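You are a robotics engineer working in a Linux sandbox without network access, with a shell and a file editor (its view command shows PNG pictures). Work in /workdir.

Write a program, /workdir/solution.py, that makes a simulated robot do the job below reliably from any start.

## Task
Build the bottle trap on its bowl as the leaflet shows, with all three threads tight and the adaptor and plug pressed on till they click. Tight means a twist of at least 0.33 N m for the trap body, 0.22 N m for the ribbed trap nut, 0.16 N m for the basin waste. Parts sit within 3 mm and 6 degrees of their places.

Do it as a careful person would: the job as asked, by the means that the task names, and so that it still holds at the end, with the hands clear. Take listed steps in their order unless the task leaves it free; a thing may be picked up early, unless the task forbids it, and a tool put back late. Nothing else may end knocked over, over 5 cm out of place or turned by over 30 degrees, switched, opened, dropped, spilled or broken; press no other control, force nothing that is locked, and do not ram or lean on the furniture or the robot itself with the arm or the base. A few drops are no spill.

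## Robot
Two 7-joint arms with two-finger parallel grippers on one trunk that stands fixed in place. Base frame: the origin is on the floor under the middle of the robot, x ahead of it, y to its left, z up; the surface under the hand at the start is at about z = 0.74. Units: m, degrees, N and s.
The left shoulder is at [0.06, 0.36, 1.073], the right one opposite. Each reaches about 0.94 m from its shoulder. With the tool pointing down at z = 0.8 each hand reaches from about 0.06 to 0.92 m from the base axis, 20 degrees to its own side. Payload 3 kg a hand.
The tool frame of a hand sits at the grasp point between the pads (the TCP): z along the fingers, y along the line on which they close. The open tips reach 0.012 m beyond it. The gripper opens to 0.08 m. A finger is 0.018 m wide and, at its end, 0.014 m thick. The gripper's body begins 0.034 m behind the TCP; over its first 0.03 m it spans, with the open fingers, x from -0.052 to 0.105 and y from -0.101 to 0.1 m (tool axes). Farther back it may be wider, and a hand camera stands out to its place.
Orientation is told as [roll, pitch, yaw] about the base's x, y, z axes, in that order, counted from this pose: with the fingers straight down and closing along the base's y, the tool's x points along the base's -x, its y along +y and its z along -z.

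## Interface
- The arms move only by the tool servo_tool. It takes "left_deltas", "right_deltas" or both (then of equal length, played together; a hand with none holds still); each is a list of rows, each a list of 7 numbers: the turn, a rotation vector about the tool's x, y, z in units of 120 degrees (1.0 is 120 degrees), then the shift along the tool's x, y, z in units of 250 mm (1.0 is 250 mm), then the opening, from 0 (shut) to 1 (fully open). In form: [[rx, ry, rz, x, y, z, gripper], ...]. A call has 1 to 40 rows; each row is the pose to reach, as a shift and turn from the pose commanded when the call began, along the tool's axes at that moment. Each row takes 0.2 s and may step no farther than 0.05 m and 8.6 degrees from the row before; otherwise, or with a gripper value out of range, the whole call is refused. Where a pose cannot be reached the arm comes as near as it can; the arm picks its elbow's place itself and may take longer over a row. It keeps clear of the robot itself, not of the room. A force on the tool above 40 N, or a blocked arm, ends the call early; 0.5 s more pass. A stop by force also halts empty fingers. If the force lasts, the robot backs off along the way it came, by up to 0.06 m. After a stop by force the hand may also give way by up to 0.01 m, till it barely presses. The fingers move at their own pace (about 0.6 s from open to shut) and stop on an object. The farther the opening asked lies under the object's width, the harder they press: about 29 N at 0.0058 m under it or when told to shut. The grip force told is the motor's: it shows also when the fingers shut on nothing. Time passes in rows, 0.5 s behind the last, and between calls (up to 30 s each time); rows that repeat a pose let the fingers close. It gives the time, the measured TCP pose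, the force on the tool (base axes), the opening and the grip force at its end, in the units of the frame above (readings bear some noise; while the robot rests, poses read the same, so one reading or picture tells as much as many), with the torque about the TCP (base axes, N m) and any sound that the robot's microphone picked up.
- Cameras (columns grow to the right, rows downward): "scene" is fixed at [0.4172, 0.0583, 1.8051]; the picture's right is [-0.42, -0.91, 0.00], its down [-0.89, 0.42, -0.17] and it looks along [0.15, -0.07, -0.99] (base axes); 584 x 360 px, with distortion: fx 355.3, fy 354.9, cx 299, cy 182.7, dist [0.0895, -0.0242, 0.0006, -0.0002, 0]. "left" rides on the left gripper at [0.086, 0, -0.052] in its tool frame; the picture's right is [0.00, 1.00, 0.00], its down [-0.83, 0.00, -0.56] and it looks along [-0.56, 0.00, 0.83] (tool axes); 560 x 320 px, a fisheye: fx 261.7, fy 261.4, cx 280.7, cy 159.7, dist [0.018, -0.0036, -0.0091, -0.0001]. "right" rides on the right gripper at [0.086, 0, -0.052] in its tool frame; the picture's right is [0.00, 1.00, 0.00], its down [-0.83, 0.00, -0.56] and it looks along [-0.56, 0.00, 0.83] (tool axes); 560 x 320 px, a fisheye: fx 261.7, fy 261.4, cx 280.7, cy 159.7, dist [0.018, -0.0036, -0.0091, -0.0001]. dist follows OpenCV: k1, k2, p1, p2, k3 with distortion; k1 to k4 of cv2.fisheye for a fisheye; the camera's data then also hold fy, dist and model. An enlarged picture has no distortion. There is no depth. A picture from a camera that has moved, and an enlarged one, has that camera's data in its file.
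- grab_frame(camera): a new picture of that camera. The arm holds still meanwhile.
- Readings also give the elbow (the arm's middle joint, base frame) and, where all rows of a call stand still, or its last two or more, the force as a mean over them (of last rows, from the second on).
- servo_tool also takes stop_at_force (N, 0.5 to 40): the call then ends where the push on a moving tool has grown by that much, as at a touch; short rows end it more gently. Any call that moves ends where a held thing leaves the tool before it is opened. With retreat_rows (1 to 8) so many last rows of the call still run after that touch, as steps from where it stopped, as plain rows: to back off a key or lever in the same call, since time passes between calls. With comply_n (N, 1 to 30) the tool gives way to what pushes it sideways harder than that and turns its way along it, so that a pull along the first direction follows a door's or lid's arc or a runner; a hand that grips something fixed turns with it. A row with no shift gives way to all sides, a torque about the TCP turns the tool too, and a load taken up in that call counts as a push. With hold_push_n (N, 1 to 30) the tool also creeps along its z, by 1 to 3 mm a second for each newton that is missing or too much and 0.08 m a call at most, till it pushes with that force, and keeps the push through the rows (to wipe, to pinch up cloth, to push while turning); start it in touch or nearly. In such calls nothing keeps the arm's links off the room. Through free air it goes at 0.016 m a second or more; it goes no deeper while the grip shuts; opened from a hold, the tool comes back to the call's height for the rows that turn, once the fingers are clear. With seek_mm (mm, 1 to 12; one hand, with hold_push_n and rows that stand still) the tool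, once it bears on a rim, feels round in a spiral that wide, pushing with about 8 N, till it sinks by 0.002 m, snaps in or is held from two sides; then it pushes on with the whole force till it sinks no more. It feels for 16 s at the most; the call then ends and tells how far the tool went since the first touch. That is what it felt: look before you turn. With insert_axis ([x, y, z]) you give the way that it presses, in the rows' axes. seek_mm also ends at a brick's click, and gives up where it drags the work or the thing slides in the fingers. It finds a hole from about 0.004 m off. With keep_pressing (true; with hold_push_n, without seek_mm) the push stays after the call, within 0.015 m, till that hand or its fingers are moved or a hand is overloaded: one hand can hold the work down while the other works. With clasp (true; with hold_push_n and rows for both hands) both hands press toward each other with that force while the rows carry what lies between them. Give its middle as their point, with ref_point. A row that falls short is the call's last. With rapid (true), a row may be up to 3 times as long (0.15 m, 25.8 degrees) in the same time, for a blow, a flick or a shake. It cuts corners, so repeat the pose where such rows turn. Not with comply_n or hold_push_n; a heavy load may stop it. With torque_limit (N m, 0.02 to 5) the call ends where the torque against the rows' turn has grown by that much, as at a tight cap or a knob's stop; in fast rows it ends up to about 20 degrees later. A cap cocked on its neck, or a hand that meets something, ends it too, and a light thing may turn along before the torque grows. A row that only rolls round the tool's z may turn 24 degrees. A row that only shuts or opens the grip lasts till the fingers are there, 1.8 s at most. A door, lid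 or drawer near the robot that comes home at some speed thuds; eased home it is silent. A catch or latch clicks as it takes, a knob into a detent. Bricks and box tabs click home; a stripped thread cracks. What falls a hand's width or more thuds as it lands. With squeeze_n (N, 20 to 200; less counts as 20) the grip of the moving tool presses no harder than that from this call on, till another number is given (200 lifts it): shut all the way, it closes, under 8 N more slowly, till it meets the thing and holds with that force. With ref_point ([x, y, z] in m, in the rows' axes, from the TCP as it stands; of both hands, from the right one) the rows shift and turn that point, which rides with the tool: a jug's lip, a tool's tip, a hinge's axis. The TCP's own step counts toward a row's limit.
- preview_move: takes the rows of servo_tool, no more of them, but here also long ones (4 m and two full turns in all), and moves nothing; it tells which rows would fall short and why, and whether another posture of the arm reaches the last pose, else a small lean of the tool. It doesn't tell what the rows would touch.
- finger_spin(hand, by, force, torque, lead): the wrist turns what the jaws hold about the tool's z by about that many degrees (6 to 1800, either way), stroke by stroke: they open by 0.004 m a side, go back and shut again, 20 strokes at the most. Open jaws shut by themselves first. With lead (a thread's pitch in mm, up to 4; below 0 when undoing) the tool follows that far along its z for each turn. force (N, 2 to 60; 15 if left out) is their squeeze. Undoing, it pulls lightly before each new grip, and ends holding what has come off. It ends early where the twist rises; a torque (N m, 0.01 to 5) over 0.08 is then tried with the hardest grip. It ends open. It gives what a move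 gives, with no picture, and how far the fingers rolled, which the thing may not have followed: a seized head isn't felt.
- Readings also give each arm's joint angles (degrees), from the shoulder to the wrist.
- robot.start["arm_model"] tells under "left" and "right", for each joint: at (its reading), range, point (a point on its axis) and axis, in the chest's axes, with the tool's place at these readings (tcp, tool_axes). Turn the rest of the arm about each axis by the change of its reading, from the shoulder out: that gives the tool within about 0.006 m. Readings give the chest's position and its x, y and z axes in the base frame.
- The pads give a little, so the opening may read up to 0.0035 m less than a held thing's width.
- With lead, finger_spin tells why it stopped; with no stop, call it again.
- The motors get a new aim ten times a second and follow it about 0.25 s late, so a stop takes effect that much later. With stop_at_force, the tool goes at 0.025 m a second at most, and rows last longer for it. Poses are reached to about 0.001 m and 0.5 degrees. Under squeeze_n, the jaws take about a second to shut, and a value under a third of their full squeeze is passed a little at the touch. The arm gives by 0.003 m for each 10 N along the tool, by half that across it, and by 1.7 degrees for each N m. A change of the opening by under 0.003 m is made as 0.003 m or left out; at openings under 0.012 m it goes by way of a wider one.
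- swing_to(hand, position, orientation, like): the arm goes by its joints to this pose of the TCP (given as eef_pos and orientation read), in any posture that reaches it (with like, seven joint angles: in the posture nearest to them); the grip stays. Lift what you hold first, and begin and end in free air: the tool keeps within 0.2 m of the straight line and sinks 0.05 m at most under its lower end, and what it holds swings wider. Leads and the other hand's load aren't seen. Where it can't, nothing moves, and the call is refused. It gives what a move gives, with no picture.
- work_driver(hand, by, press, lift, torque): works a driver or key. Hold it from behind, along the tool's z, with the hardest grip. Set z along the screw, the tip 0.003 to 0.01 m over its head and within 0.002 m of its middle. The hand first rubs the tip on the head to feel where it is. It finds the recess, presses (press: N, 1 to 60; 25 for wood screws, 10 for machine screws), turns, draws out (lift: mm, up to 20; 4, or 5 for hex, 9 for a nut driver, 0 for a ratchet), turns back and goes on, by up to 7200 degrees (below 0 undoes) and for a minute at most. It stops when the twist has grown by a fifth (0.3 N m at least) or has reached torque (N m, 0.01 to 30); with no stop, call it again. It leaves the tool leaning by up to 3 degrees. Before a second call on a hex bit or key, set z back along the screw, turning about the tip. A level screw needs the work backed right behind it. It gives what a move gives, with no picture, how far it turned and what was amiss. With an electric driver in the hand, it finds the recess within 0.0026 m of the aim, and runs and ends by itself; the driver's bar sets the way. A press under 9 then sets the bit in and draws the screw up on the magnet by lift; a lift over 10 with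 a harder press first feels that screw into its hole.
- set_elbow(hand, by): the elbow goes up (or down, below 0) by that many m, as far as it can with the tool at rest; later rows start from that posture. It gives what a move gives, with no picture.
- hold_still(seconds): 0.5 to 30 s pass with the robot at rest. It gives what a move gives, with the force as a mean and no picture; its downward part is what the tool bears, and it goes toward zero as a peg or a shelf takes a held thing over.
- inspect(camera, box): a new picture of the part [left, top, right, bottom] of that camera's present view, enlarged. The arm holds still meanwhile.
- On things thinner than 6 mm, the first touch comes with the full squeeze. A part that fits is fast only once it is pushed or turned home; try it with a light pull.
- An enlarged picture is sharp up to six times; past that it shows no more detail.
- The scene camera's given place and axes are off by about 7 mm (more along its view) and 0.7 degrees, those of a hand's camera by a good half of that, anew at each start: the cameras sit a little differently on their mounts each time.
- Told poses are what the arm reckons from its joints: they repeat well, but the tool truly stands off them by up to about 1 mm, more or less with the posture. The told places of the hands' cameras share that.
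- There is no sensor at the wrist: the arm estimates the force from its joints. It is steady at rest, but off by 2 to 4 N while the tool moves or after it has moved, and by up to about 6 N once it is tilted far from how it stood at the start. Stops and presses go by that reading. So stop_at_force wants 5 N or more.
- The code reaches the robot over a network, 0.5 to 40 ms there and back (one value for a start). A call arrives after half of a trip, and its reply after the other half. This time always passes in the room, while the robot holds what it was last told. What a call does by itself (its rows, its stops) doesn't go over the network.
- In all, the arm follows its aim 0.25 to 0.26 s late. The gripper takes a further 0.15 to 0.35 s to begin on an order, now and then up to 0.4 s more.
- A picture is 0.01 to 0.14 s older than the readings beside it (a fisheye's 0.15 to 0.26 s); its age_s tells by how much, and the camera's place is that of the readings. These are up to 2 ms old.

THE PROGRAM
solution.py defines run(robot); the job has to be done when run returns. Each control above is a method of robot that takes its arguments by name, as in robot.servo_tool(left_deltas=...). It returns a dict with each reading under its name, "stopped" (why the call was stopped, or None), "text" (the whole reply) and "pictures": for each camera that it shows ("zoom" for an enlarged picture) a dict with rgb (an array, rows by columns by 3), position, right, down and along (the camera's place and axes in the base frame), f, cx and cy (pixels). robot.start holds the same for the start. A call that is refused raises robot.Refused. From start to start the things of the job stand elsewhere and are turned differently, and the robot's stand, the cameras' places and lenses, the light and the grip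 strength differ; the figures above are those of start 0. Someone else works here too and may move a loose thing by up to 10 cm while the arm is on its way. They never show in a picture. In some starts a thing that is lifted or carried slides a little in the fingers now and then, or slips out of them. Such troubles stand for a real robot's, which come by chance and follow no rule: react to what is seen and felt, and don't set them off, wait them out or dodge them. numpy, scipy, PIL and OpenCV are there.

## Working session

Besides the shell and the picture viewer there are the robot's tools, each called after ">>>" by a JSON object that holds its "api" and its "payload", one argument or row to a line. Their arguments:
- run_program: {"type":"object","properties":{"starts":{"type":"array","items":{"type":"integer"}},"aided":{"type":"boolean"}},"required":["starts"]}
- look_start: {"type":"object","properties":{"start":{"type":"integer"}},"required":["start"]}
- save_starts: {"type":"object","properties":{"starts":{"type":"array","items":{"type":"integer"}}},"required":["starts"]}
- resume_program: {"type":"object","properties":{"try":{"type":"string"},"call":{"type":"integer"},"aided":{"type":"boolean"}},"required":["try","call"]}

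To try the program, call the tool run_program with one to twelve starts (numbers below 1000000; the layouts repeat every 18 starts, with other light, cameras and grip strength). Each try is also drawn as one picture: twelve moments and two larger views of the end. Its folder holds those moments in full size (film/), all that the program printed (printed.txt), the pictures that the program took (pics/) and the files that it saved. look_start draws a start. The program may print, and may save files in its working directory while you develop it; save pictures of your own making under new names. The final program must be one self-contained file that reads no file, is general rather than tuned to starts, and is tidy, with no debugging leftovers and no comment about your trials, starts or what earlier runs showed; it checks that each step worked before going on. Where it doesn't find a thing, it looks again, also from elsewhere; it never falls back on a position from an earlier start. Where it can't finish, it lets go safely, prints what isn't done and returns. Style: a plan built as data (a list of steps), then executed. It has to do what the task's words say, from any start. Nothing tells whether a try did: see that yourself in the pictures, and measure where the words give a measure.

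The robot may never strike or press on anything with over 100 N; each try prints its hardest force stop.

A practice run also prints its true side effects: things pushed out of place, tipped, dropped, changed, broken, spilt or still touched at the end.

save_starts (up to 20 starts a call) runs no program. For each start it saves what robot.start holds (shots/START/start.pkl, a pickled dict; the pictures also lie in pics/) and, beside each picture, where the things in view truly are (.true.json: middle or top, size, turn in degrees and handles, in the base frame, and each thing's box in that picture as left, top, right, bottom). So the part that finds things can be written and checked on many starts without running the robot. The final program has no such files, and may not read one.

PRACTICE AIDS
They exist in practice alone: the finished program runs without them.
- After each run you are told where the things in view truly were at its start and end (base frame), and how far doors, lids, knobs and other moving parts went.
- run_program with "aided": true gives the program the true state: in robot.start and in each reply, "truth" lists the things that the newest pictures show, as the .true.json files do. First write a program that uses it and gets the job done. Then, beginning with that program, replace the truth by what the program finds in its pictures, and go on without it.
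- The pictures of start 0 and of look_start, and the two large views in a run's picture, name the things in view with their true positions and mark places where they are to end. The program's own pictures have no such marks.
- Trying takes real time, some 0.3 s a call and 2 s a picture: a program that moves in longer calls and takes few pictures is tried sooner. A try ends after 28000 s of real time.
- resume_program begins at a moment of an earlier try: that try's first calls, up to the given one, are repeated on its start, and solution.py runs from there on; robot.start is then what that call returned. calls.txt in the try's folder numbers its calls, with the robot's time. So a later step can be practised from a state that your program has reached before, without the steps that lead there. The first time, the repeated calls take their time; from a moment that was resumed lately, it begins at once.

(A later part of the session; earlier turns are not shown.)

```bash
cd /workdir && cat src/d_arms.py src/e_bench.py
```

```text
# ---------------------------------------------------------------- the arms

LENS = np.array([0.086, 0, -0.052])
WIDEST = 0.08
HAND = np.vstack([Box(low, high, grain=8).skin for low, high in (
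    ((-23, -101, -112), (23, 101, -34)), ((-54, -18, -84), (-23, 18, -46)), ((74, -18, -88), (113, 18, -48)),
    ((23, -18, -104), (85, 18, -72)), ((-40, -100, -160), (40, 100, -112)), ((-50, -50, -260), (50, 50, -112)))])


class Mishap(Exception):
    """Something did not go as meant; the step may try again."""


class Drop(Mishap):
    def __init__(self, name, pose):
        super().__init__(f"the {PARTS[name].title} slipped out of the fingers")
        self.name, self.pose = name, pose


@lru_cache(maxsize=None)
def fingers(millimetres):
    """The fingers at that opening, in the tool's frame."""
    half = millimetres / 2
    return Shape(*(Box((-width, half, low), (width, half + thick, high), place=turn("z", side))
                   for side in (0, 180)
                   for width, thick, low, high in ((6, 12, 9, 12), (9, 15, -3, 9), (10, 20, -15, -3), (11, 26, -34, -15))))


def gripper(opening):
    return np.vstack([HAND, fingers(round(opening / MM)).skin])


class Linkage:
    """An arm's joints, to tell beforehand which poses it reaches and how easily."""
    SEEDS = np.radians([[0, 20, 0, 120, roll, 50, spin] for roll in (-100, 0, 100) for spin in (-150, -45, 60)])

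    def __init__(self, model, chest):
        self.rest, (self.low, self.high) = np.radians(model["at"]), np.radians(model["range"]).T
        self.points, self.axes = apply(chest, np.array(model["point"])), unit(np.array(model["axis"])) @ chest[:3, :3].T
        self.tool = np.eye(4)
        self.tool[:3] = chest[:3] @ np.r_[np.c_[np.transpose(model["tool_axes"]), model["tcp"]], [[0, 0, 0, 1]]]

    def forward(self, joints):
        """For each posture the tool's pose, and each joint's place and axis."""
        turned, moved = np.tile(np.eye(3), (len(joints), 1, 1)), np.zeros((len(joints), 3))
        places, axes = [], []
        for point, axis, angles in zip(self.points, self.axes, (joints - self.rest).T):
            places.append(moved + turned @ point)
            axes.append(turned @ axis)
            turned = turned @ Rotation.from_rotvec(angles[:, None] * axis).as_matrix()
            moved = places[-1] - turned @ point
        poses = np.tile(np.eye(4), (len(joints), 1, 1))
        poses[:, :3, :3], poses[:, :3, 3] = turned, moved
        return poses @ self.tool, np.stack(places, 1), np.stack(axes, 1)

    def solve(self, goals):
        """For each goal a posture with the elbow up, and its strain: infinite where there is none."""
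        joints, goals = np.tile(self.SEEDS, (len(goals), 1)), np.repeat(goals, len(self.SEEDS), 0)
        for left in range(36, 0, -1):
            poses, places, axes = self.forward(joints)
            miss = np.c_[goals[:, :3, 3] - poses[:, :3, 3],
                         0.3 * Rotation.from_matrix(goals[:, :3, :3] @ poses[:, :3, :3].transpose(0, 2, 1)).as_rotvec()]
            slopes = np.concatenate([np.cross(axes, poses[:, None, :3, 3] - places), 0.3 * axes], 2)
            wish = 0.5 * (np.maximum(self.low + 0.3 - joints, 0) - np.maximum(joints - self.high + 0.3, 0))
            wish[:, 2] -= 0.3 * joints[:, 2]
            wish *= left > 5
            rest = (miss - (wish[:, None] @ slopes)[:, 0])[..., None]
            step = wish + (slopes @ np.linalg.solve(slopes.transpose(0, 2, 1) @ slopes + 2e-4 * np.eye(6), rest))[..., 0]
            joints = np.clip(joints + step / np.maximum(1, np.abs(step).max(1, keepdims=True) / 0.4), self.low, self.high)
        room = np.degrees(np.minimum(joints - self.low, self.high - joints))
        stretch = length(places[:, 5] - places[:, 1])
        strain = (np.maximum(0, 40 - np.delete(room, 3, 1)).sum(1) / 20 + np.maximum(0, stretch - 0.64) / 0.04
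                  + np.maximum(0, 0.45 - joints[:, 5]) * 5 + 0.3 * np.abs(joints[:, 4]) + np.abs(joints[:, 2]))
        strain[(length(miss) > MM) | (room.min(1) < 12) | (stretch > 0.712)] = np.inf
        best = strain.reshape(-1, len(self.SEEDS)).argmin(1) + np.arange(0, len(goals), len(self.SEEDS))
        return joints[best], strain[best]


@dataclass
class Load:
    """A part in the fingers: its pose in the tool's frame and the opening that it leaves."""
    name: str
    pose: np.ndarray
    width: float

    @property
    def pinched(self):
        return self.width < 0.01

    @property
    def opening(self):
        """The opening that lets it go."""
        return 0.012 if self.pinched else self.width + 0.016


class Arm:
    """One arm's controls. pose is the measured pose of its tool, aim the commanded one."""

    def __init__(self, robot, side):
        self.robot, self.side, self.sign = robot, side, 1 if side == "left" else -1
        chest = shift(*robot.start["chest position"])
        chest[:3, :3] = np.transpose(robot.start["chest axes"])
        self.linkage = Linkage(robot.start["arm_model"][side], chest)
        self.camera, self.load, self.engaged = Camera(np.zeros(6)), None, False
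        self.home = shift(0.36, 0.56 * self.sign, 1.15) @ turn("z", 30 * self.sign) @ DOWN
        self.read(robot.start)
        self.aim, self.opening = self.pose, min(self.width, WIDEST)

    def read(self, reply):
        self.pose = shift(*reply[f"{self.side}_eef_pos"]) @ turn("xyz", reply[f"{self.side}_orientation"]) @ DOWN
        self.joints, self.width = np.radians(reply[f"{self.side}_joint angles"]), reply[f"{self.side}_width"]
        self.twist = np.dot(reply[f"{self.side}_torque"], self.pose[:3, 2])

    def call(self, control, **arguments):
        try:
            reply = getattr(self.robot, control)(**arguments)
        except self.robot.Refused as refusal:
            raise Mishap(f"{control} was refused: {refusal}") from None
        if f"{self.side}_eef_pos" in reply:
            self.read(reply)
        return reply

    def check_load(self, reply):
        if self.load and ("left the tool" in reply["text"] or self.width < 0.5 * self.load.width):
            load, self.load = self.load, None
            raise Drop(load.name, self.pose @ load.pose)

    def follow(self, poses, **options):
        """Play these poses as rows; gives the last reply."""
        for first in range(0, len(poses), 40):
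            start, batch = self.aim, poses[first:first + 40]
            changes = [untwist(inverse(start) @ pose) for pose in batch]
            rows = [[*np.degrees(change[3:]) / 120, *change[:3] / 0.25, self.opening / WIDEST] for change in changes]
            reply = self.call("servo_tool", **{f"{self.side}_deltas": np.array(rows).tolist()}, **options)
            self.aim = batch[-1]
            if "on the row's line" in reply["text"]:
                way = unit(batch[-1][:3, 3] - start[:3, 3])
                self.aim = moved_to(self.aim, start[:3, 3] + way * np.dot(self.pose[:3, 3] - start[:3, 3], way))
            elif reply["stopped"] or "out of reach" in reply["text"]:
                self.aim = self.pose
            self.check_load(reply)
            if self.aim is not batch[-1]:
                break
        return reply

    def rows_to(self, goal, step, start=None):
        start = self.aim if start is None else start
        distance, degrees = apart(start, goal)
        count = max(1, int(np.ceil(max(distance / step, degrees / 7))))
        return [between(start, goal, (k + 1) / count) for k in range(count)]

    def glide(self, poses):
        """Go through free air along these rows; tells whether the tool got there."""
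        reply = self.follow(poses + poses[-1:])
        if reply["stopped"] and "reach" not in reply["stopped"]:
            raise Mishap(f"the {self.side} arm was stopped: {reply['stopped']}")
        if not near(self.pose, self.aim, MM, 0.7):
            self.aim = self.pose
        return near(self.pose, poses[-1], 5 * MM, 3)

    def move(self, goal, step=0.03):
        if not self.glide(self.rows_to(goal, step)):
            raise Mishap(f"the {self.side} arm fell short")

    def swing(self, goal, joints):
        orientation = Rotation.from_matrix((goal @ DOWN)[:3, :3]).as_euler("xyz", degrees=True)
        reply = self.call("swing_to", hand=self.side, position=goal[:3, 3].tolist(), orientation=orientation.tolist(),
                          like=np.degrees(joints).tolist())
        self.aim = goal if near(self.pose, goal, MM, 0.7) else self.pose
        self.check_load(reply)

    def feel(self, goal, force=6, step=3 * MM):
        """Go straight toward the goal, slower at the end, till the tool meets that force; gives the reply."""
        last = between(goal, self.aim, min(1, 0.01 / max(apart(goal, self.aim)[0], MM)))
        return self.follow(self.rows_to(last, step) + self.rows_to(goal, min(step, 1.5 * MM), last), stop_at_force=force)

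    def rise(self, height):
        self.move(raised(self.aim, height), 0.015)

    def set_jaws(self, opening, squeeze=200):
        if abs(opening - self.opening) > MM:
            self.opening, self.load = min(opening, WIDEST), None
            self.follow([self.aim] * (2 if opening else 3), squeeze_n=squeeze)

    def spin(self, **arguments):
        reply = self.call("finger_spin", hand=self.side, **arguments)
        self.aim, self.opening = self.pose, min(self.width, WIDEST)
        wound, eased = self.linkage.forward(self.joints * [[1] * 7, [1] * 6 + [0.85]])[0]
        self.move(self.aim @ inverse(wound) @ eased)
        return reply

    def mean_twist(self):
        """The torque about the fingers' line, from the last reading and a new one."""
        last = self.twist
        self.call("hold_still", seconds=0.5)
        return (last + self.twist) / 2

    def viewpoint(self, point, distance, yaw, lean, slant):
        """The pose, leaning outward, that has the point that far from the camera and slant degrees off the fingers."""
        x, y, _ = point - self.linkage.points[1]
        return (shift(*point) @ turn("z", np.degrees(np.arctan2(y, x))) @ turn("y", -lean) @ turn("z", yaw) @ DOWN
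                @ shift(*(-LENS - distance * turn("y", -slant)[:3, 2])))

    def look(self, point, radius):
        """An enlarged picture of what lies within that radius of the point."""
        x, y, z = apply(inverse(self.pose @ shift(*LENS) @ turn("y", -34.3)), point)
        lens = self.robot.start["pictures"][self.side]
        size = np.array(lens["rgb"].shape[1::-1])
        centre = unit(np.array([y, -x])) * np.arctan2(np.hypot(x, y), z) * lens["f"] + (lens["cx"], lens["cy"])
        half = np.clip(lens["f"] * np.arctan(radius / length(np.array([x, y, z]))), 47, size[1] / 2 - 1)
        centre = np.clip(centre, half, size - half)
        box = np.r_[centre - half, centre + half].astype(int).tolist()
        return Picture(self.call("inspect", camera=self.side, box=box)["pictures"]["zoom"], self.camera)

    def look_wide(self):
        return Picture(self.call("grab_frame", camera=self.side)["pictures"][self.side], self.camera)
# ---------------------------------------------------------------- the bench

class Relief:
    """The heights of all that stands on the table. What is clear of it can go straight up and down."""
    CELL, CORNER, SIZE = 2 * MM, (0.1, -0.9), (600, 900)

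    def __init__(self, points, floor):
        self.heights, self.grown = np.full(self.SIZE, floor, np.float32), {}
        np.maximum.at(self.heights, self.cells(points), np.float32(points[:, 2]))

    def cells(self, points):
        return tuple(np.clip((points[..., k] - self.CORNER[k]) / self.CELL, 0, self.SIZE[k] - 1).astype(int) for k in (0, 1))

    def height(self, points, margin):
        """The greatest height within that margin of each point."""
        size = 2 * round(margin / self.CELL) + 1
        if size not in self.grown:
            self.grown[size] = cv2.dilate(self.heights, cv2.getStructuringElement(cv2.MORPH_ELLIPSE, (size, size)))
        return self.grown[size][self.cells(points)]

    def clearance(self, poses, points, margin):
        """For each pose, how far these points of the tool could still sink."""
        clouds = (apply(pose, points) for pose in poses)
        return np.array([(cloud[:, 2] - self.height(cloud, margin)).min() for cloud in clouds])


class Bench:
    """Where all things stand. poses has the parts that are found and in no hand, and hints the places where
    the others were last known. stack names the parts that are mounted, clicked those that have snapped home."""

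    def __init__(self):
        self.board = self.leaflet = None
        self.poses, self.hints, self.stack, self.clicked = {}, {}, {"bowl"}, set()

    def note(self, name, pose, straight=4):
        """Take down a loose part's pose. One within so many degrees of straight is set level on what is under it."""
        shape = PARTS[name].shape
        if min(tilt(pose), 180 - tilt(pose)) < straight:
            x, y, z = apply(pose, shape.middle)
            ground = self.ground(np.array([x, y, z])) + shape.height / 2
            middle = shift(x, y, ground if abs(ground - z) < 6 * MM else z) @ (DOWN if tilt(pose) > 90 else np.eye(4))
            pose = aligned(pose, middle @ shift(*-shape.middle))
        self.poses[name] = pose

    def ground(self, point):
        """The height of the peg, the board or the table under a point."""
        local = apply(inverse(self.board), point)[:2]
        if any(length(local - peg.place[:2, 3]) < 0.012 for peg in PEGS):
            return self.board[2, 3] + 9 * MM
        return self.board[2, 3] if BOARD.solids[0].contains(np.r_[local, -MM]) else TABLE

    def mount(self, name):
        self.poses[name] = upright(self.poses[name], PARTS[name].shape.middle)
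        self.stack.add(name)

    def lose(self, name, pose):
        self.poses.pop(name, None)
        self.stack.discard(name)
        self.hints[name] = moved_to(self.board, [*pose[:2, 3], self.board[2, 3]])

    def loose(self):
        return [name for name in self.poses if name not in self.stack]

    def middle(self, name):
        return apply(self.poses[name], PARTS[name].shape.middle)

    def skin(self, name):
        return apply(self.poses[name], PARTS[name].shape.skin)

    def top(self, names):
        return max([self.skin(name)[:, 2].max() for name in names], default=TABLE + 0.04)

    def height(self, name):
        """How high a part's foot is above the bowl's, in mm."""
        return (self.poses[name] - self.board)[2, 3] / MM

    def seat(self, onto, height):
        """The level pose over a mounted part, that many mm above the bowl's foot."""
        return moved_to(self.board, [*self.poses[onto][:2, 3], self.board[2, 3] + height * MM])

    def on_trap(self, pose, reach=0.02):
        return pose is not None and length((pose - self.board)[:2, 3]) < reach

    def on_peg(self, name):
        return tilt(self.poses[name]) < 4 and self.ground(self.middle(name)) > self.board[2, 3]

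    def covers(self, name, point):
        """The other parts that may hide some of what is at this point."""
        return [(PARTS[other].shape, pose) for other, pose in self.poses.items()
                if other != name and length((self.middle(other) - point)[:2]) < 0.12]

    def wood(self):
        return apply(self.board, lattice(span(-0.17, 0.1, 0.015), span(-0.41, 0.41, 0.015), [0]))

    def taken(self, point):
        """Whether the leaflet or a known part is at this point."""
        x, y, _ = apply(inverse(self.leaflet), point)
        return (x > 0 and abs(y) < 0.21) or any(length(self.middle(name) - point) < 0.025 for name in self.poses)

    def relief(self, without=(), floor=TABLE, more=()):
        points = [self.skin(name) for name in self.poses if name not in without] + [np.zeros((1, 3)), *more]
        if self.board is not None:
            points += [apply(self.board, thing.skin) for thing in (BOARD, SOCKET, *PEGS)] + [apply(self.leaflet, LEAFLET.skin)]
        return Relief(np.vstack(points), floor)

    def free_spot(self, point):
        """A level pose on a bare stretch of the board, near the point and well off the bowl."""
        spots = lattice(span(-0.14, 0.05, 0.015), span(-0.36, 0.36, 0.015), [0])
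        spots = apply(self.board, spots[length(spots) > 0.16])
        relief = self.relief()
        crowding = sum(relief.height(spots, margin) > self.board[2, 3] + MM for margin in (0.036, 0.05, 0.064))
        return shift(*spots[np.argmin(crowding + length(spots - point))])


@dataclass
class Grip:
    """A way to take a part: at a band (radius, height in mm), closing along the direction across, with the
    fingers leaning off the part's axis. A pinch takes a ring's wall, that many mm off its middle."""
    band: tuple
    across: np.ndarray
    lean: float = 0
    pinch: float = 0

    @property
    def opening(self):
        return (14 if self.pinch else 2 * self.band[0] + 16) * MM

    def on(self, pose):
        """The tool's pose for a part at this pose."""
        axis, frame = pose[:3, 2], pose.copy()
        ahead = unit(np.cross(self.across, axis))
        frame[:3, :2] = np.c_[ahead, np.cross(axis, ahead)]
        frame = frame @ shift(0, self.pinch * MM, self.band[1] * MM)
        if self.pinch:
            frame = aligned(frame, shift(*frame[:3, 3]))
        return frame @ turn("y", self.lean) @ DOWN @ shift(0, 0, -4 * MM)

    def held(self):
        """The pose of a part that is held so, in the tool's frame."""
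        return inverse(replace(self, across=np.eye(3)[1]).on(np.eye(4)))

    def suits(self, pose):
        """Whether it comes from above, closes across a lying part, and pinches a slanted ring at its high side."""
        slope, slant = self.across @ pose[:3, 2], length(pose[:2, 2])
        if self.pinch:
            return pose[2, 2] > 0.5 and np.sign(self.pinch) * slope < 1e-6 - 0.95 * slant
        return (slant < 0.6 or abs(slope) < 0.14) and tilt(self.on(pose)) > 110

    def awkwardness(self, pose):
        return (min(abs(self.lean), 180 - abs(self.lean)) ** 2 + (180 - tilt(self.on(pose))) ** 2) / 500
```

```bash
cd /workdir && sed -n 1,300p src/f_job.py
```

```text
# ---------------------------------------------------------------- getting about and finding things

HEADINGS = [turn("z", bearing)[:3, 1] for bearing in range(0, 360, 15)]
HOVER = 0.07
SURE = 0.5


def all_round(band, lean=0):
    return [Grip(band, across, lean) for across in HEADINGS]


class Scout:
    """Moves the arms over the bench and keeps the bench up to date with what their cameras see."""

    def __init__(self, robot):
        self.arms, self.bench = [Arm(robot, "left"), Arm(robot, "right")], Bench()
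        self.chance, self.setbacks = np.random.default_rng(0), 0

    def other(self, arm):
        return self.arms[arm is self.arms[0]]

    def nearest(self, point):
        return min(self.arms, key=lambda arm: length(arm.linkage.points[1] - point) + arm.engaged)

    def cruise(self, arm, goal):
        """Go up, over all that is in the way, and down to the goal, turning as the joints allow."""
        (joints,), (strain,) = arm.linkage.solve([goal])
        if np.isinf(strain):
            raise Mishap(f"the {arm.side} arm can't reach there")
        count = 2 + int(max(apart(arm.aim, goal)[0] / 0.03, np.abs(joints - arm.joints).max() / 0.1))
        poses = arm.linkage.forward(np.linspace(arm.joints, joints, count))[0]
        poses[:, :3, 3] = np.linspace(arm.aim[:3, 3], goal[:3, 3], count)
        poses[0], poses[-1] = arm.aim, goal
        points, other = [gripper(arm.width)], self.other(arm)
        if arm.load:
            points.append(apply(arm.load.pose, PARTS[arm.load.name].shape.skin))
        relief = self.bench.relief(floor=self.bench.top(self.bench.loose()),
                                   more=[apply(other.pose, gripper(other.width))] * other.engaged)
        lacking = 0.015 - relief.clearance(poses, np.vstack(points), 0.02)
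        rows_apart = np.abs(np.arange(count) - np.arange(count)[:, None])
        lifts = np.maximum(lacking - 0.02 * np.maximum(rows_apart - 1, 0), 0).max(1)
        rows = [arm.aim]
        for pose in [*map(raised, poses, lifts), goal]:
            rows += arm.rows_to(pose, 0.04, rows[-1])
        if not arm.glide(rows[1:]):
            arm.glide(arm.rows_to(raised(arm.aim, 0.06), 0.02))
            arm.swing(raised(goal, lifts.max() + 0.06), joints)
            arm.move(goal)

    def park(self, arm):
        if not arm.engaged and not near(arm.pose, arm.home, 0.02, 10):
            self.cruise(arm, arm.home)

    def travel(self, arm, goal):
        self.park(self.other(arm))
        self.cruise(arm, goal)

    def rate(self, arm, poses, opening, meant=(), leeway=0.0, approach=UP * HOVER):
        """The cost of each pose: infinite where the hand meets something or the arm can't go.

        The hand may come close to the parts that are meant, and sink into things by leeway."""
        poses, points, others = np.array(poses), gripper(opening), self.bench.relief(meant)
        room = np.minimum(self.bench.relief().clearance(poses, points, 2 * MM), others.clearance(poses, points, 6 * MM))
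        free, costs = room + leeway > 1.5 * MM, np.full(len(poses), np.inf)
        if free.any():
            poses = poses[free]
            strains = arm.linkage.solve(np.r_[poses, shift(*approach) @ poses])[1].reshape(2, -1)
            costs[free] = (strains.mean(0) + 2 * (others.clearance(poses, points, 16 * MM) + leeway < 0)
                           + [apart(arm.pose, pose)[1] / 200 for pose in poses]
                           + self.setbacks * self.chance.random(len(poses)))
        return costs

    def face(self, arm, point, distance, yaws=range(-180, 180, 30), leans=(0, 15, 30, 45), slant=34):
        """Bring the arm's camera to that distance from the point; tells whether it could."""
        for lean in leans:
            poses = [arm.viewpoint(point, distance, yaw, lean, slant) for yaw in yaws]
            costs = self.rate(arm, poses, arm.width, leeway=-0.01, approach=UP * 0.01)
            if np.isfinite(costs.min()):
                self.travel(arm, poses[costs.argmin()])
                return True
        return False

    def covers(self, name, point):
        """All that may hide the named part at this point: other parts, fingers and what they hold."""
        covers = self.bench.covers(name, point)
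        for arm in self.arms:
            if length(arm.pose[:3, 3] - point) < 0.2:
                covers.append((fingers(round(arm.width / MM)), arm.pose))
                if arm.load and arm.load.name != name:
                    covers.append((PARTS[arm.load.name].shape, arm.pose @ arm.load.pose))
        return covers

    def recognise(self, name, guesses, picture, offsets, stiffness):
        """The share and pose of a part's best match in a close picture. A ring must be of its colour."""
        part = PARTS[name]
        picture = picture.only(part, self.bench.wood()) if part.wall else picture
        return match(part.shape, guesses, picture, self.covers(name, guesses[0][:3, 3]), offsets, stiffness)

    def spot(self, arm, name, known, reach):
        """Look at a part from close by; gives its pose, or None if it isn't within reach of the known one."""
        shape = PARTS[name].shape
        picture = arm.look(apply(known, shape.middle), shape.radius + reach + 8 * MM)
        share, pose = self.recognise(name, depths(shape, known, picture, reach), picture, level(reach, 1.5 * MM), firmness(4, 6))
        return pose if share > SURE else None

    def look_again(self, arm, name):
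        """Bring a loose part's pose up to date; tells whether it is about where it was."""
        bench, known = self.bench, self.bench.poses[name]
        pose = self.spot(arm, name, known, 0.012)
        if pose is None:
            bench.lose(name, known)
            return False
        bench.note(name, pose)
        return near(known, bench.poses[name], 0.012, 12)

    def confirm(self, name):
        middle = self.bench.middle(name)
        if self.face(self.nearest(middle), middle, 0.14 + PARTS[name].shape.radius):
            self.look_again(self.nearest(middle), name)

    def find_bench(self):
        """Find the board and the leaflet from high above."""
        pictures = []
        for ahead, aside in ((0.45, 0.28), (0.55, 0.2), (0.38, 0.36)):
            for arm in self.arms:
                self.cruise(arm, shift(ahead, aside * arm.sign, 1.15) @ turn("y", 10) @ DOWN)
                pictures.append(arm.look_wide())
            share, board = find_board(pictures)
            if share > 0.35:
                self.bench.board, self.bench.leaflet = board, find_leaflet(pictures, board)[1]
                self.bench.poses["bowl"] = board
                return
        raise Mishap("the board is not in sight")

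    def calibrate(self, arm):
        """Find how the arm's camera sits, and the bowl, from views of the bowl from several sides."""
        bench, shape, mark = self.bench, PARTS["bowl"].shape, UP * 0.045
        views = ((0.3, 0, (0, 15, 30), 18), (0.19, -80, (0, 15, 30), 34), (0.19, -40, (30, 45), 34),
                 (0.17, 0, (0, 15, 30), 40), (0.19, 40, (20, 35), 28), (0.19, 80, (0, 15, 30), 34))
        pictures = [arm.look(apply(bench.board, mark), 0.055) for distance, yaw, leans, slant in views
                    if self.face(arm, apply(bench.board, mark), distance, [yaw], leans, slant)]
        for reach in (0.018, 0.006):
            matches = [(picture, *match(shape, depths(shape, bench.board, picture, reach), picture, [],
                                        level(reach, 1.5 * MM), firmness(5, 1))) for picture in pictures]
            sightings = [(picture, apply(pose, mark)) for picture, share, pose in matches if share > SURE]
            if len(sightings) < 3:
                self.find_bench()
                raise Mishap("the bowl is not in sight")
            point = calibrate(arm.camera, sightings, apply(bench.board, mark)[2])
            bench.board = bench.poses["bowl"] = moved_to(bench.board, [*point[:2], bench.board[2, 3]])

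    def scan(self, names, aims, distance, yaws, places):
        """Take pictures of the aims and hunt for these parts in them; gives those that are still missing."""
        bench, pictures = self.bench, []
        for aim in aims:
            arm = self.nearest(aim)
            pictures += [arm.look(aim, 0.48 * distance) for yaw in yaws if self.face(arm, aim, distance, [yaw], slant=26)]
        for upset in (False, True):
            for name in [name for name in names if name not in bench.poses]:
                part = PARTS[name]
                stances = [pose for pose in part.shape.resting([22, 158] * upset)
                           if (upset or (tilt(pose) < 1 if part.shape.round else 80 < tilt(pose) < 100))
                           and (part.foot or tilt(pose) < 91)]
                for share, pose in hunt(part, stances, pictures, places, bench.wood(), bench.taken)[:2]:
                    if share > 0.3 and name not in bench.poses:
                        bench.note(name, pose, 8)
                        if share < 0.55 or tilt(pose) > 8:
                            self.confirm(name)
        return [name for name in names if name not in bench.poses]

    def scan_bench(self, names, yaw):
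        aims = apply(self.bench.board, lattice([-0.05], [0.52, 0.32, 0.11, -0.11, -0.32, -0.52], [0]))
        places = apply(self.bench.board, lattice(span(-0.27, 0.27, 0.09), span(-0.54, 0.54, 0.09), [0]))
        return self.scan(names, aims, 0.45, [yaw], places)

    def search(self, name):
        """Look for a part where it was last known, then everywhere from several sides."""
        hint = self.bench.hints.get(name)
        if hint is not None and not self.scan([name], [hint[:3, 3]], 0.33, [-40, 40],
                                              apply(hint, lattice(*[span(-0.135, 0.135, 0.09)] * 2, [0]))):
            return
        if all(self.scan_bench([name], yaw) for yaw in self.chance.permutation([-45, 0, 45])):
            raise Mishap(f"the {PARTS[name].title} is not in sight")

    def survey(self):
        self.find_bench()
        for arm in self.arms[::-1]:
            self.calibrate(arm)
        missing = self.scan_bench([name for name in PARTS if name not in self.bench.poses], 0)
        if missing:
            self.scan_bench(missing, 45)


# ---------------------------------------------------------------- handling the parts

class Fitter(Scout):
    """Picks parts up, sets them down and fastens them."""

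    def grips(self, name, flipping):
        """The ways to take a loose part, the handiest first, each with the pose that it goes by."""
        part, pose = PARTS[name], self.bench.poses[name]
        poses = [pose] if part.foot else [pose, pose @ shift(*2 * part.shape.middle) @ DOWN]
        if part.wall and not (part.top and tilt(pose) < 4):
            kinds = [((0, 5), lean, side * part.wall) for lean in (0, 15, 30) for side in (1, -1)]
        elif flipping:
            kinds = [(part.foot, lean, 0) for lean in (180, 165, -165, 150, -150, 135, -135)]
        else:
            kinds = [(part.top, lean, 0) for lean in ((0, 15, 30) if part.wall else range(-90, 91, 15))]
        ways = [(Grip(band, across, lean, pinch), pose) for pose in poses for across in HEADINGS for band, lean, pinch in kinds]
        return sorted([way for way in ways if Grip.suits(*way)], key=lambda way: Grip.awkwardness(*way))

    def keyed(self, name, seat):
        """Whether it matters which way a part points on this seat."""
        return not PARTS[name].shape.round and self.bench.on_trap(seat)

    def placings(self, arm, name, held, seat, opening):
        """The cost and the tool's pose of the best way to set a held part on its seat."""
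        pinched = opening < 0.02
        if pinched:
            seat = moved_to(seat, [*seat[:2, 3], self.bench.relief().height(seat[:3, 3], 0.026) - 3 * MM])
        poses = [seat @ turn("z", bearing) @ inverse(held) for bearing in range(0, 360, 360 if self.keyed(name, seat) else 15)]
        costs = self.rate(arm, poses, opening, self.bench.stack, 0.01 * pinched, UP * 0.09)
        return costs.min(), poses[costs.argmin()]

    def choose(self, name, seat):
        """The arm and grip that best take a part to its seat, or with no seat to the other hand; None if none do."""
        ways, onward = self.grips(name, seat is None), {}
        for first in range(0, len(ways), 72):
            batch, choices = ways[first:first + 72], []
            for arm in self.arms:
                costs = self.rate(arm, [grip.on(pose) for grip, pose in batch], batch[0][0].opening, [name],
                                  0.01 * bool(batch[0][0].pinch))
                for cost, (grip, pose) in zip(costs, batch):
                    kind = arm.side, grip.lean, grip.pinch, self.keyed(name, seat) and tuple(grip.across)
                    if np.isfinite(cost) and seat is not None and kind not in onward:
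                        onward[kind] = self.placings(arm, name, inverse(grip.on(pose)) @ pose if kind[3] else grip.held(),
                                                     seat, grip.opening)[0]
                    choices.append((cost + onward.get(kind, 0) + grip.awkwardness(pose), arm, grip, pose))
            cost, arm, grip, pose = min(choices, key=lambda choice: choice[0])
            if np.isfinite(cost):
                self.bench.poses[name] = pose
                return arm, grip
        return None

    def lever(self, arm, name, grip):
        """Tip a ring that hugs its peg, so that the wall to be pinched stands clear."""
        pose, side = self.bench.poses[name], np.sign(grip.pinch)
        radius = PARTS[name].shape.solids[0].section[:, 0].mean()
        self.straddle(arm, name, pose, Grip((25, 5), grip.across))
        arm.set_jaws(2 * radius + MM)
        hinge = moved_to(arm.aim @ DOWN, pose[:3, 3] - side * radius * grip.across)
        tipping = hinge @ turn("x", 6 * side) @ inverse(hinge)
        slip = shift(*-3 * MM * side * grip.across)
        arm.follow([tipping @ arm.aim, slip @ tipping @ arm.aim])
        arm.set_jaws(0.066)
        self.bench.poses[name] = slip @ hinge @ turn("x", 9 * side) @ inverse(hinge) @ pose
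        arm.rise(0.025)
        arm.move(raised(grip.on(self.bench.poses[name]), HOVER))

    def straddle(self, arm, name, pose, grip):
        """From above, lower the open fingers round a part at this pose, or till they stand on what it lies on."""
        goal = grip.on(pose)
        arm.set_jaws(grip.opening)
        arm.move(raised(goal, 0.045))
        for _ in range(2):
            reply = arm.feel(goal, 5 if grip.pinch else 7)
            if arm.pose[2, 3] - goal[2, 3] < (9 if PARTS[name].wall else 2.5) * MM:
                if PARTS[name].wall and reply["stopped"]:
                    arm.follow([raised(arm.aim, -MM)])
                return
        arm.rise(0.05)
        raise Mishap(f"the fingers met something on their way to the {PARTS[name].title}")

    def clasp(self, arm, name, grip):
        """Shut the fingers on a part and check their width."""
        arm.set_jaws(0, 20 if PARTS[name].wall else 200)
        low, high = (1.5, 8) if grip.pinch else (2 * grip.band[0] - 5, 2 * grip.band[0] + 3)
        if not low * MM < arm.width < high * MM:
            arm.set_jaws(grip.opening)
            raise Mishap(f"the fingers missed the {PARTS[name].title}")

    def pick(self, name, seat):
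        """Take a part so that it can go to its seat; gives the arm, or None where there is no such grip."""
        bench = self.bench
        for _ in range(4):
            if name not in bench.poses:
                self.search(name)
            choice = self.choose(name, seat)
            if choice is None:
                return None
            arm, grip = choice
            self.travel(arm, raised(grip.on(bench.poses[name]), HOVER))
            arm.set_jaws(0.066 if grip.pinch else grip.opening)
            if not self.look_again(arm, name):
                continue
            if name == "seal" and bench.on_peg(name):
                self.lever(arm, name, grip)
                if not self.look_again(arm, name) or bench.on_peg(name):
                    continue
            pose = bench.poses[name]
```

```bash
cd /workdir && sed -n 300,560p src/f_job.py
```

```text
            pose = bench.poses[name]
            try:
                self.straddle(arm, name, pose, grip)
                self.clasp(arm, name, grip)
            finally:
                bench.lose(name, pose)
            arm.load = Load(name, inverse(arm.pose) @ pose, arm.width)
            arm.rise(0.03)
            return arm
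        raise Mishap(f"the {PARTS[name].title} is not where it seemed to be")

    def close_in(self, arm, name, pose, grip):
        """Take hold of a part from the side; gives the part's pose."""
        self.travel(arm, grip.on(pose) @ shift(0, 0, -HOVER))
        arm.set_jaws(grip.opening)
        seen = self.spot(arm, name, pose, 6 * MM)
        pose = pose if seen is None else seen
        arm.engaged = True
        arm.move(grip.on(pose) @ shift(0, 0, -0.045))
        arm.feel(grip.on(pose), 8)
        if not near(arm.pose, grip.on(pose), 4 * MM, 4):
            raise Mishap(f"the {arm.side} hand could not get round the {PARTS[name].title}")
        self.clasp(arm, name, grip)
        return pose

    def back_off(self, arm):
        """Let go and draw back along the fingers."""
        arm.set_jaws(max(arm.opening, arm.width + 0.02))
        arm.move(arm.aim @ shift(0, 0, -HOVER), 0.015)
        arm.engaged = False

    def hand_over(self, giver):
        """Pass a part that is held by its foot to the other hand, which takes it by its top."""
        taker, load, meetings = self.other(giver), giver.load, []
        for ahead, swivel, roll, side in lattice([0.45, 0.55], [-20, 0, 20], range(0, 360, 45), [1, -1]):
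            pose = shift(ahead, 0, 1.06) @ turn("z", swivel - 90 * giver.sign) @ turn("y", 90) @ turn("z", roll)
            offer = pose @ inverse(load.pose)
            meetings.append((pose, offer, Grip(PARTS[load.name].top, side * np.cross(offer[:3, 1], pose[:3, 2]))))
        aside = np.array([0, HOVER * giver.sign, 0])
        costs = (self.rate(giver, [offer for _, offer, _ in meetings], WIDEST, approach=aside)
                 + self.rate(taker, [grip.on(pose) for pose, _, grip in meetings], WIDEST, approach=-aside))
        pose, offer, grip = meetings[costs.argmin()]
        self.travel(giver, offer)
        self.look_in_hand(giver, giver.look(pose[:3, 3], 0.06))
        giver.engaged = True
        try:
            pose = self.close_in(taker, load.name, giver.pose @ load.pose, grip)
        finally:
            giver.engaged = False
        self.back_off(giver)
        taker.load, taker.engaged = Load(load.name, inverse(taker.pose) @ pose, taker.width), False
        return taker

    def carrier(self):
        return next((arm for arm in self.arms if arm.load), None)

    def fetch(self, name, seat):
        """Get a part into a hand that can bring it to its seat; gives that arm.

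        One that lies upside down goes from hand to hand. One that can't go there at once is first stood nearby."""
        for _ in range(3):
            arm = self.carrier() or self.pick(name, seat)
            if arm is None and PARTS[name].foot and tilt(self.bench.poses[name]) > 120:
                arm = self.pick(name, None)
            spot = self.bench.free_spot(apply(self.bench.board, np.array([-0.15, 0, 0])))
            arm = arm or self.pick(name, spot) or (PARTS[name].foot and self.pick(name, None))
            if not arm:
                break
            if arm.load.pose[2, 2] > 0.5:
                arm = self.hand_over(arm)
            if np.isfinite(self.placings(arm, name, arm.load.pose, seat, arm.load.opening)[0]):
                return arm
            self.set_down(arm, spot)
        raise Mishap(f"there is no way to take the {PARTS[name].title}")

    def look_in_hand(self, arm, picture):
        """Find how the part sits in the fingers. It counts as unmoved unless the picture clearly says otherwise,
        which a view along its axis hardly can."""
        load, held, pivot = arm.load, arm.pose @ arm.load.pose, arm.pose @ shift(0, 0, 4 * MM)
        guesses = [pivot @ turn("xy", (roll, pitch)) @ inverse(pivot) @ held for pitch in (0, -8, 8, -16, 16, -28, 28)
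                   for roll in ((0, -8, 8, -16, 16, -24, 24) if load.pinched else (0,))]
        slides = lattice(span(-0.01, 0.01, MM), span(-2 * MM, 2 * MM, MM) if load.pinched else [0], span(-0.01, 0.01, MM))
        matches = [self.recognise(load.name, guesses, picture, slides @ arm.pose[:3, :3].T,
                                  firmness(3, 6) if load.pinched else firmness((3, 0.5, 3), (2, 6, 2), arm.pose))]
        if not load.pinched:
            share, pose = self.recognise(load.name, [held], picture, np.zeros((1, 3)), firmness(0.4, 1))
            matches.append((share + 0.1 + 0.2 * (unit((held - picture.pose)[:3, 3]) @ held[:3, 2]) ** 8, pose))
        share, pose = best_of(matches, 1)[0]
        if share > SURE:
            load.pose = inverse(arm.pose) @ pose

    def take_aim(self, arm, seat, onto):
        """Look at the held part and at the one that it goes onto; gives the seat and whether it was seen."""
        bench, held = self.bench, arm.pose @ arm.load.pose
        top = apply(held, UP * PARTS[arm.load.name].shape.height)
        mouth = apply(bench.poses[onto], UP * PARTS[onto].shape.height) if onto else held[:3, 3]
        picture = arm.look((top + mouth) / 2 - 0.005 * UP, length(top - mouth) / 2 + 0.035)
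        self.look_in_hand(arm, picture)
        if not onto or not picture.shows(mouth, 0.018):
            return seat, not onto
        share, pose = self.recognise(onto, [bench.poses[onto]], picture, level(4 * MM, MM), firmness((3, 3, 0.2), (0.5, 0.5, 2)))
        if share < 0.7 * SURE:
            return seat, False
        x, y, _ = apply(pose, UP * PARTS[onto].shape.height)
        bench.poses[onto] = moved_to(bench.poses[onto], [x, y, bench.poses[onto][2, 3]])
        return moved_to(seat, [x, y, seat[2, 3]]), True

    def lower(self, arm, goal, enough):
        """Feel the tool down toward the goal till it is low enough; where the part catches, try a little aside."""
        for _ in range(2):
            arm.feel(goal, 6)
            if arm.pose[2, 3] < enough:
                return
        sight = unit((arm.pose[:3, :3] @ LENS) * [1, 1, 0])
        for bearing in (0, 180, 90, -90):
            aside = shift(*apply(turn("z", bearing), 1.6 * MM * sight)) @ goal
            arm.move(moved_to(aside, [*aside[:2, 3], arm.pose[2, 3] + 4 * MM]), 2 * MM)
            arm.feel(aside, 6)
            if arm.pose[2, 3] < enough:
                return
        arm.rise(0.03)
        raise Mishap(f"the {PARTS[arm.load.name].title} caught on its way down")

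    def set_down(self, arm, seat, onto=None):
        """Lower the held part onto its seat, aiming at the part that it goes onto, and let go.
        A ring is let go as soon as the fingers meet something, and slides the rest of the way."""
        bench, load = self.bench, arm.load
        mouth = bench.top(bench.stack) if onto else seat[2, 3]

        def carrying(foot):
            place = moved_to(seat, [*seat[:2, 3], foot])
            return (place if self.keyed(load.name, seat) else aligned(arm.pose @ load.pose, place)) @ inverse(load.pose)

        for _ in range(3):
            cost, planned = self.placings(arm, load.name, load.pose, seat, load.opening)
            if np.isinf(cost):
                raise Mishap(f"the {PARTS[load.name].title} can't be set down as it is held")
            self.travel(arm, raised(planned, mouth + 0.04 - (planned @ load.pose)[2, 3]))
            seat, aimed = self.take_aim(arm, seat, onto)
            if apart(carrying(mouth), planned)[1] < 8:
                break
        arm.move(carrying(mouth + 0.01), 0.015)
        if not aimed:
            seat, _ = self.take_aim(arm, seat, onto)
            arm.move(carrying(mouth + 0.008))
        if PARTS[load.name].wall:
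            arm.feel(carrying(max(seat[2, 3], mouth - 0.012) - MM), 5)
        else:
            self.lower(arm, carrying(seat[2, 3] - 3 * MM), carrying(seat[2, 3] + 3.5 * MM)[2, 3])
        bench.poses[load.name] = aligned(arm.pose @ load.pose, seat)
        arm.set_jaws(load.opening)
        arm.rise(max(0.03, mouth + 0.03 - arm.aim[2, 3]))

    def examine(self, arm, name, seat):
        """Bring the pose of a part on the trap up to date: it may be on this seat, below it or stuck above it."""
        bench, shape = self.bench, PARTS[name].shape
        rim = max(bench.top(bench.stack - {name}) - seat[2, 3], 0)
        guesses = [raised(seat, rise) @ turn("z", yaw) for rise in sorted(np.arange(0 if PARTS[name].wall else -0.012, rim + 0.009, 3 * MM), key=abs)
                   for yaw in range(0, 360, 360 if shape.round else 10)]
        guesses += [raised(seat, rim - 0.3 * MM * slant) @ turn("z", yaw) @ turn("y", slant)
                    for yaw in range(0, 360, 30) for slant in (8, 16, 26) if shape.round]
        point = apply(seat, UP * max(shape.height - 0.02, rim / 2))
        for yaws in (range(-180, 180, 30), (50, 80), (-50, -80)):
            if self.face(arm, point, 0.17, yaws):
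                share, pose = self.recognise(name, guesses, arm.look(point, 0.04 + shape.radius / 2),
                                             level(4.5 * MM, 1.5 * MM), firmness(4, 6))
                if share > SURE:
                    bench.poses[name] = pose
                    if name in bench.stack:
                        bench.mount(name)
                    return
        if name in bench.poses:
            bench.lose(name, seat)
        raise Mishap(f"the {PARTS[name].title} is not on the trap")

    def stand_over(self, name, pose, arms, grips, motion=np.eye(4)):
        """Bring the handiest arm over a part on the trap that is to make this motion; gives the arm and its grip."""
        costs = np.array([sum(self.rate(arm, [move @ grip.on(pose) for grip in grips], grips[0].opening, self.bench.stack | {name})
                              for move in (np.eye(4), motion)) / 2
                          + [grip.awkwardness(pose) + 10 * abs(grip.across @ pose[:3, 2]) for grip in grips] for arm in arms])
        if np.isinf(costs.min()):
            raise Mishap(f"no hand can get over the {PARTS[name].title}")
        which, how = np.unravel_index(costs.argmin(), costs.shape)
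        self.travel(arms[which], raised(grips[how].on(pose), HOVER))
        return arms[which], grips[how]

    def push(self, arm, name, axis, grip, opening, depth, force):
        """Set the fingertips on a part's top, that far apart about an upright axis, and press them down
        by depth or to that force; gives the reply."""
        touch = replace(grip, band=(0, 8)).on(moved_to(axis, [*axis[:2, 3], self.bench.top([name])]))
        arm.move(raised(touch, 0.02), 0.015)
        arm.set_jaws(opening)
        arm.move(raised(touch, 0.004))
        reply = arm.feel(raised(touch, -depth), force, 1.2 * MM)
        arm.move(raised(touch, 0.05), 0.015)
        return reply

    def settle(self, name, seat):
        """Take a ring that hangs askew on the trap, level it about its low side and ease it down; gives the arm."""
        bench, pose, part = self.bench, self.bench.poses[name], PARTS[name]
        radii, mouth = part.shape.solids[0].section[:, 0], bench.top(bench.stack)
        righted = upright(pose, -radii.min() * unit(pose[2, :3] * [1, 1, 0]))
        righted[2, 3] = min(mouth + MM, bench.top([name]) - part.shape.height)
        righting = righted @ inverse(pose)
        grips = [grip for lean in (0, 15, -15, 30, -30) for grip in all_round((radii.max() / MM, 3.5), lean)]
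        arm, grip = self.stand_over(name, pose, self.arms, grips, righting)
        try:
            self.straddle(arm, name, pose, grip)
        finally:
            bench.lose(name, pose)
        arm.set_jaws(2 * radii.mean() + MM)
        arm.follow(arm.rows_to(righting @ arm.aim, 2.5 * MM))
        arm.feel(raised(arm.aim, max(seat[2, 3] - righted[2, 3], -0.012)), 5)
        arm.set_jaws(grip.opening)
        arm.rise(0.05)
        return arm

    def steady(self, name, band):
        """Hold a mounted part from the side, camera down, with the arm that the work from above needs less."""
        pose = self.bench.poses[name]
        grips, above = all_round(band, -95), [raised(grip.on(pose), 0.07) for grip in all_round(band)]
        costs = np.array([self.rate(arm, [grip.on(pose) for grip in grips], WIDEST, self.bench.stack, approach=0 * UP)
                          + self.rate(arm, [grip.on(pose) @ shift(0, 0, -HOVER) for grip in grips], WIDEST)
                          + [4 * (1 + arm.sign * grip.on(pose)[1, 2]) for grip in grips]
                          + self.rate(self.other(arm), above, WIDEST).min() for arm in self.arms])
        if np.isinf(costs.min()):
            raise Mishap(f"no hand can hold the {PARTS[name].title}")
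        which, how = np.unravel_index(costs.argmin(), costs.shape)
        self.close_in(self.arms[which], name, pose, grips[how])

    def tighten(self, arm, torque):
        """With the fingers round a thread, turn it on by small steps; tells whether it came to bear that torque."""
        slack = arm.mean_twist()
        for _ in range(20):
            arm.follow([arm.aim @ turn("z", 1.2)] * 2)
            if slack - arm.twist > torque and slack - arm.mean_twist() > torque:
                return True
        return False

    def recover(self, mishap):
        """Get both hands clear after a mishap."""
        if isinstance(mishap, Drop):
            self.bench.lose(mishap.name, mishap.pose)
        for arm in self.arms:
            if arm.engaged:
                self.back_off(arm)

    def finish(self):
        """Put down whatever is still held and take the hands away."""
        for arm in self.arms:
            with suppress(Mishap):
                if arm.load:
                    self.set_down(arm, self.bench.free_spot(arm.pose[:3, 3]))
            with suppress(Mishap):
                self.park(arm)
```

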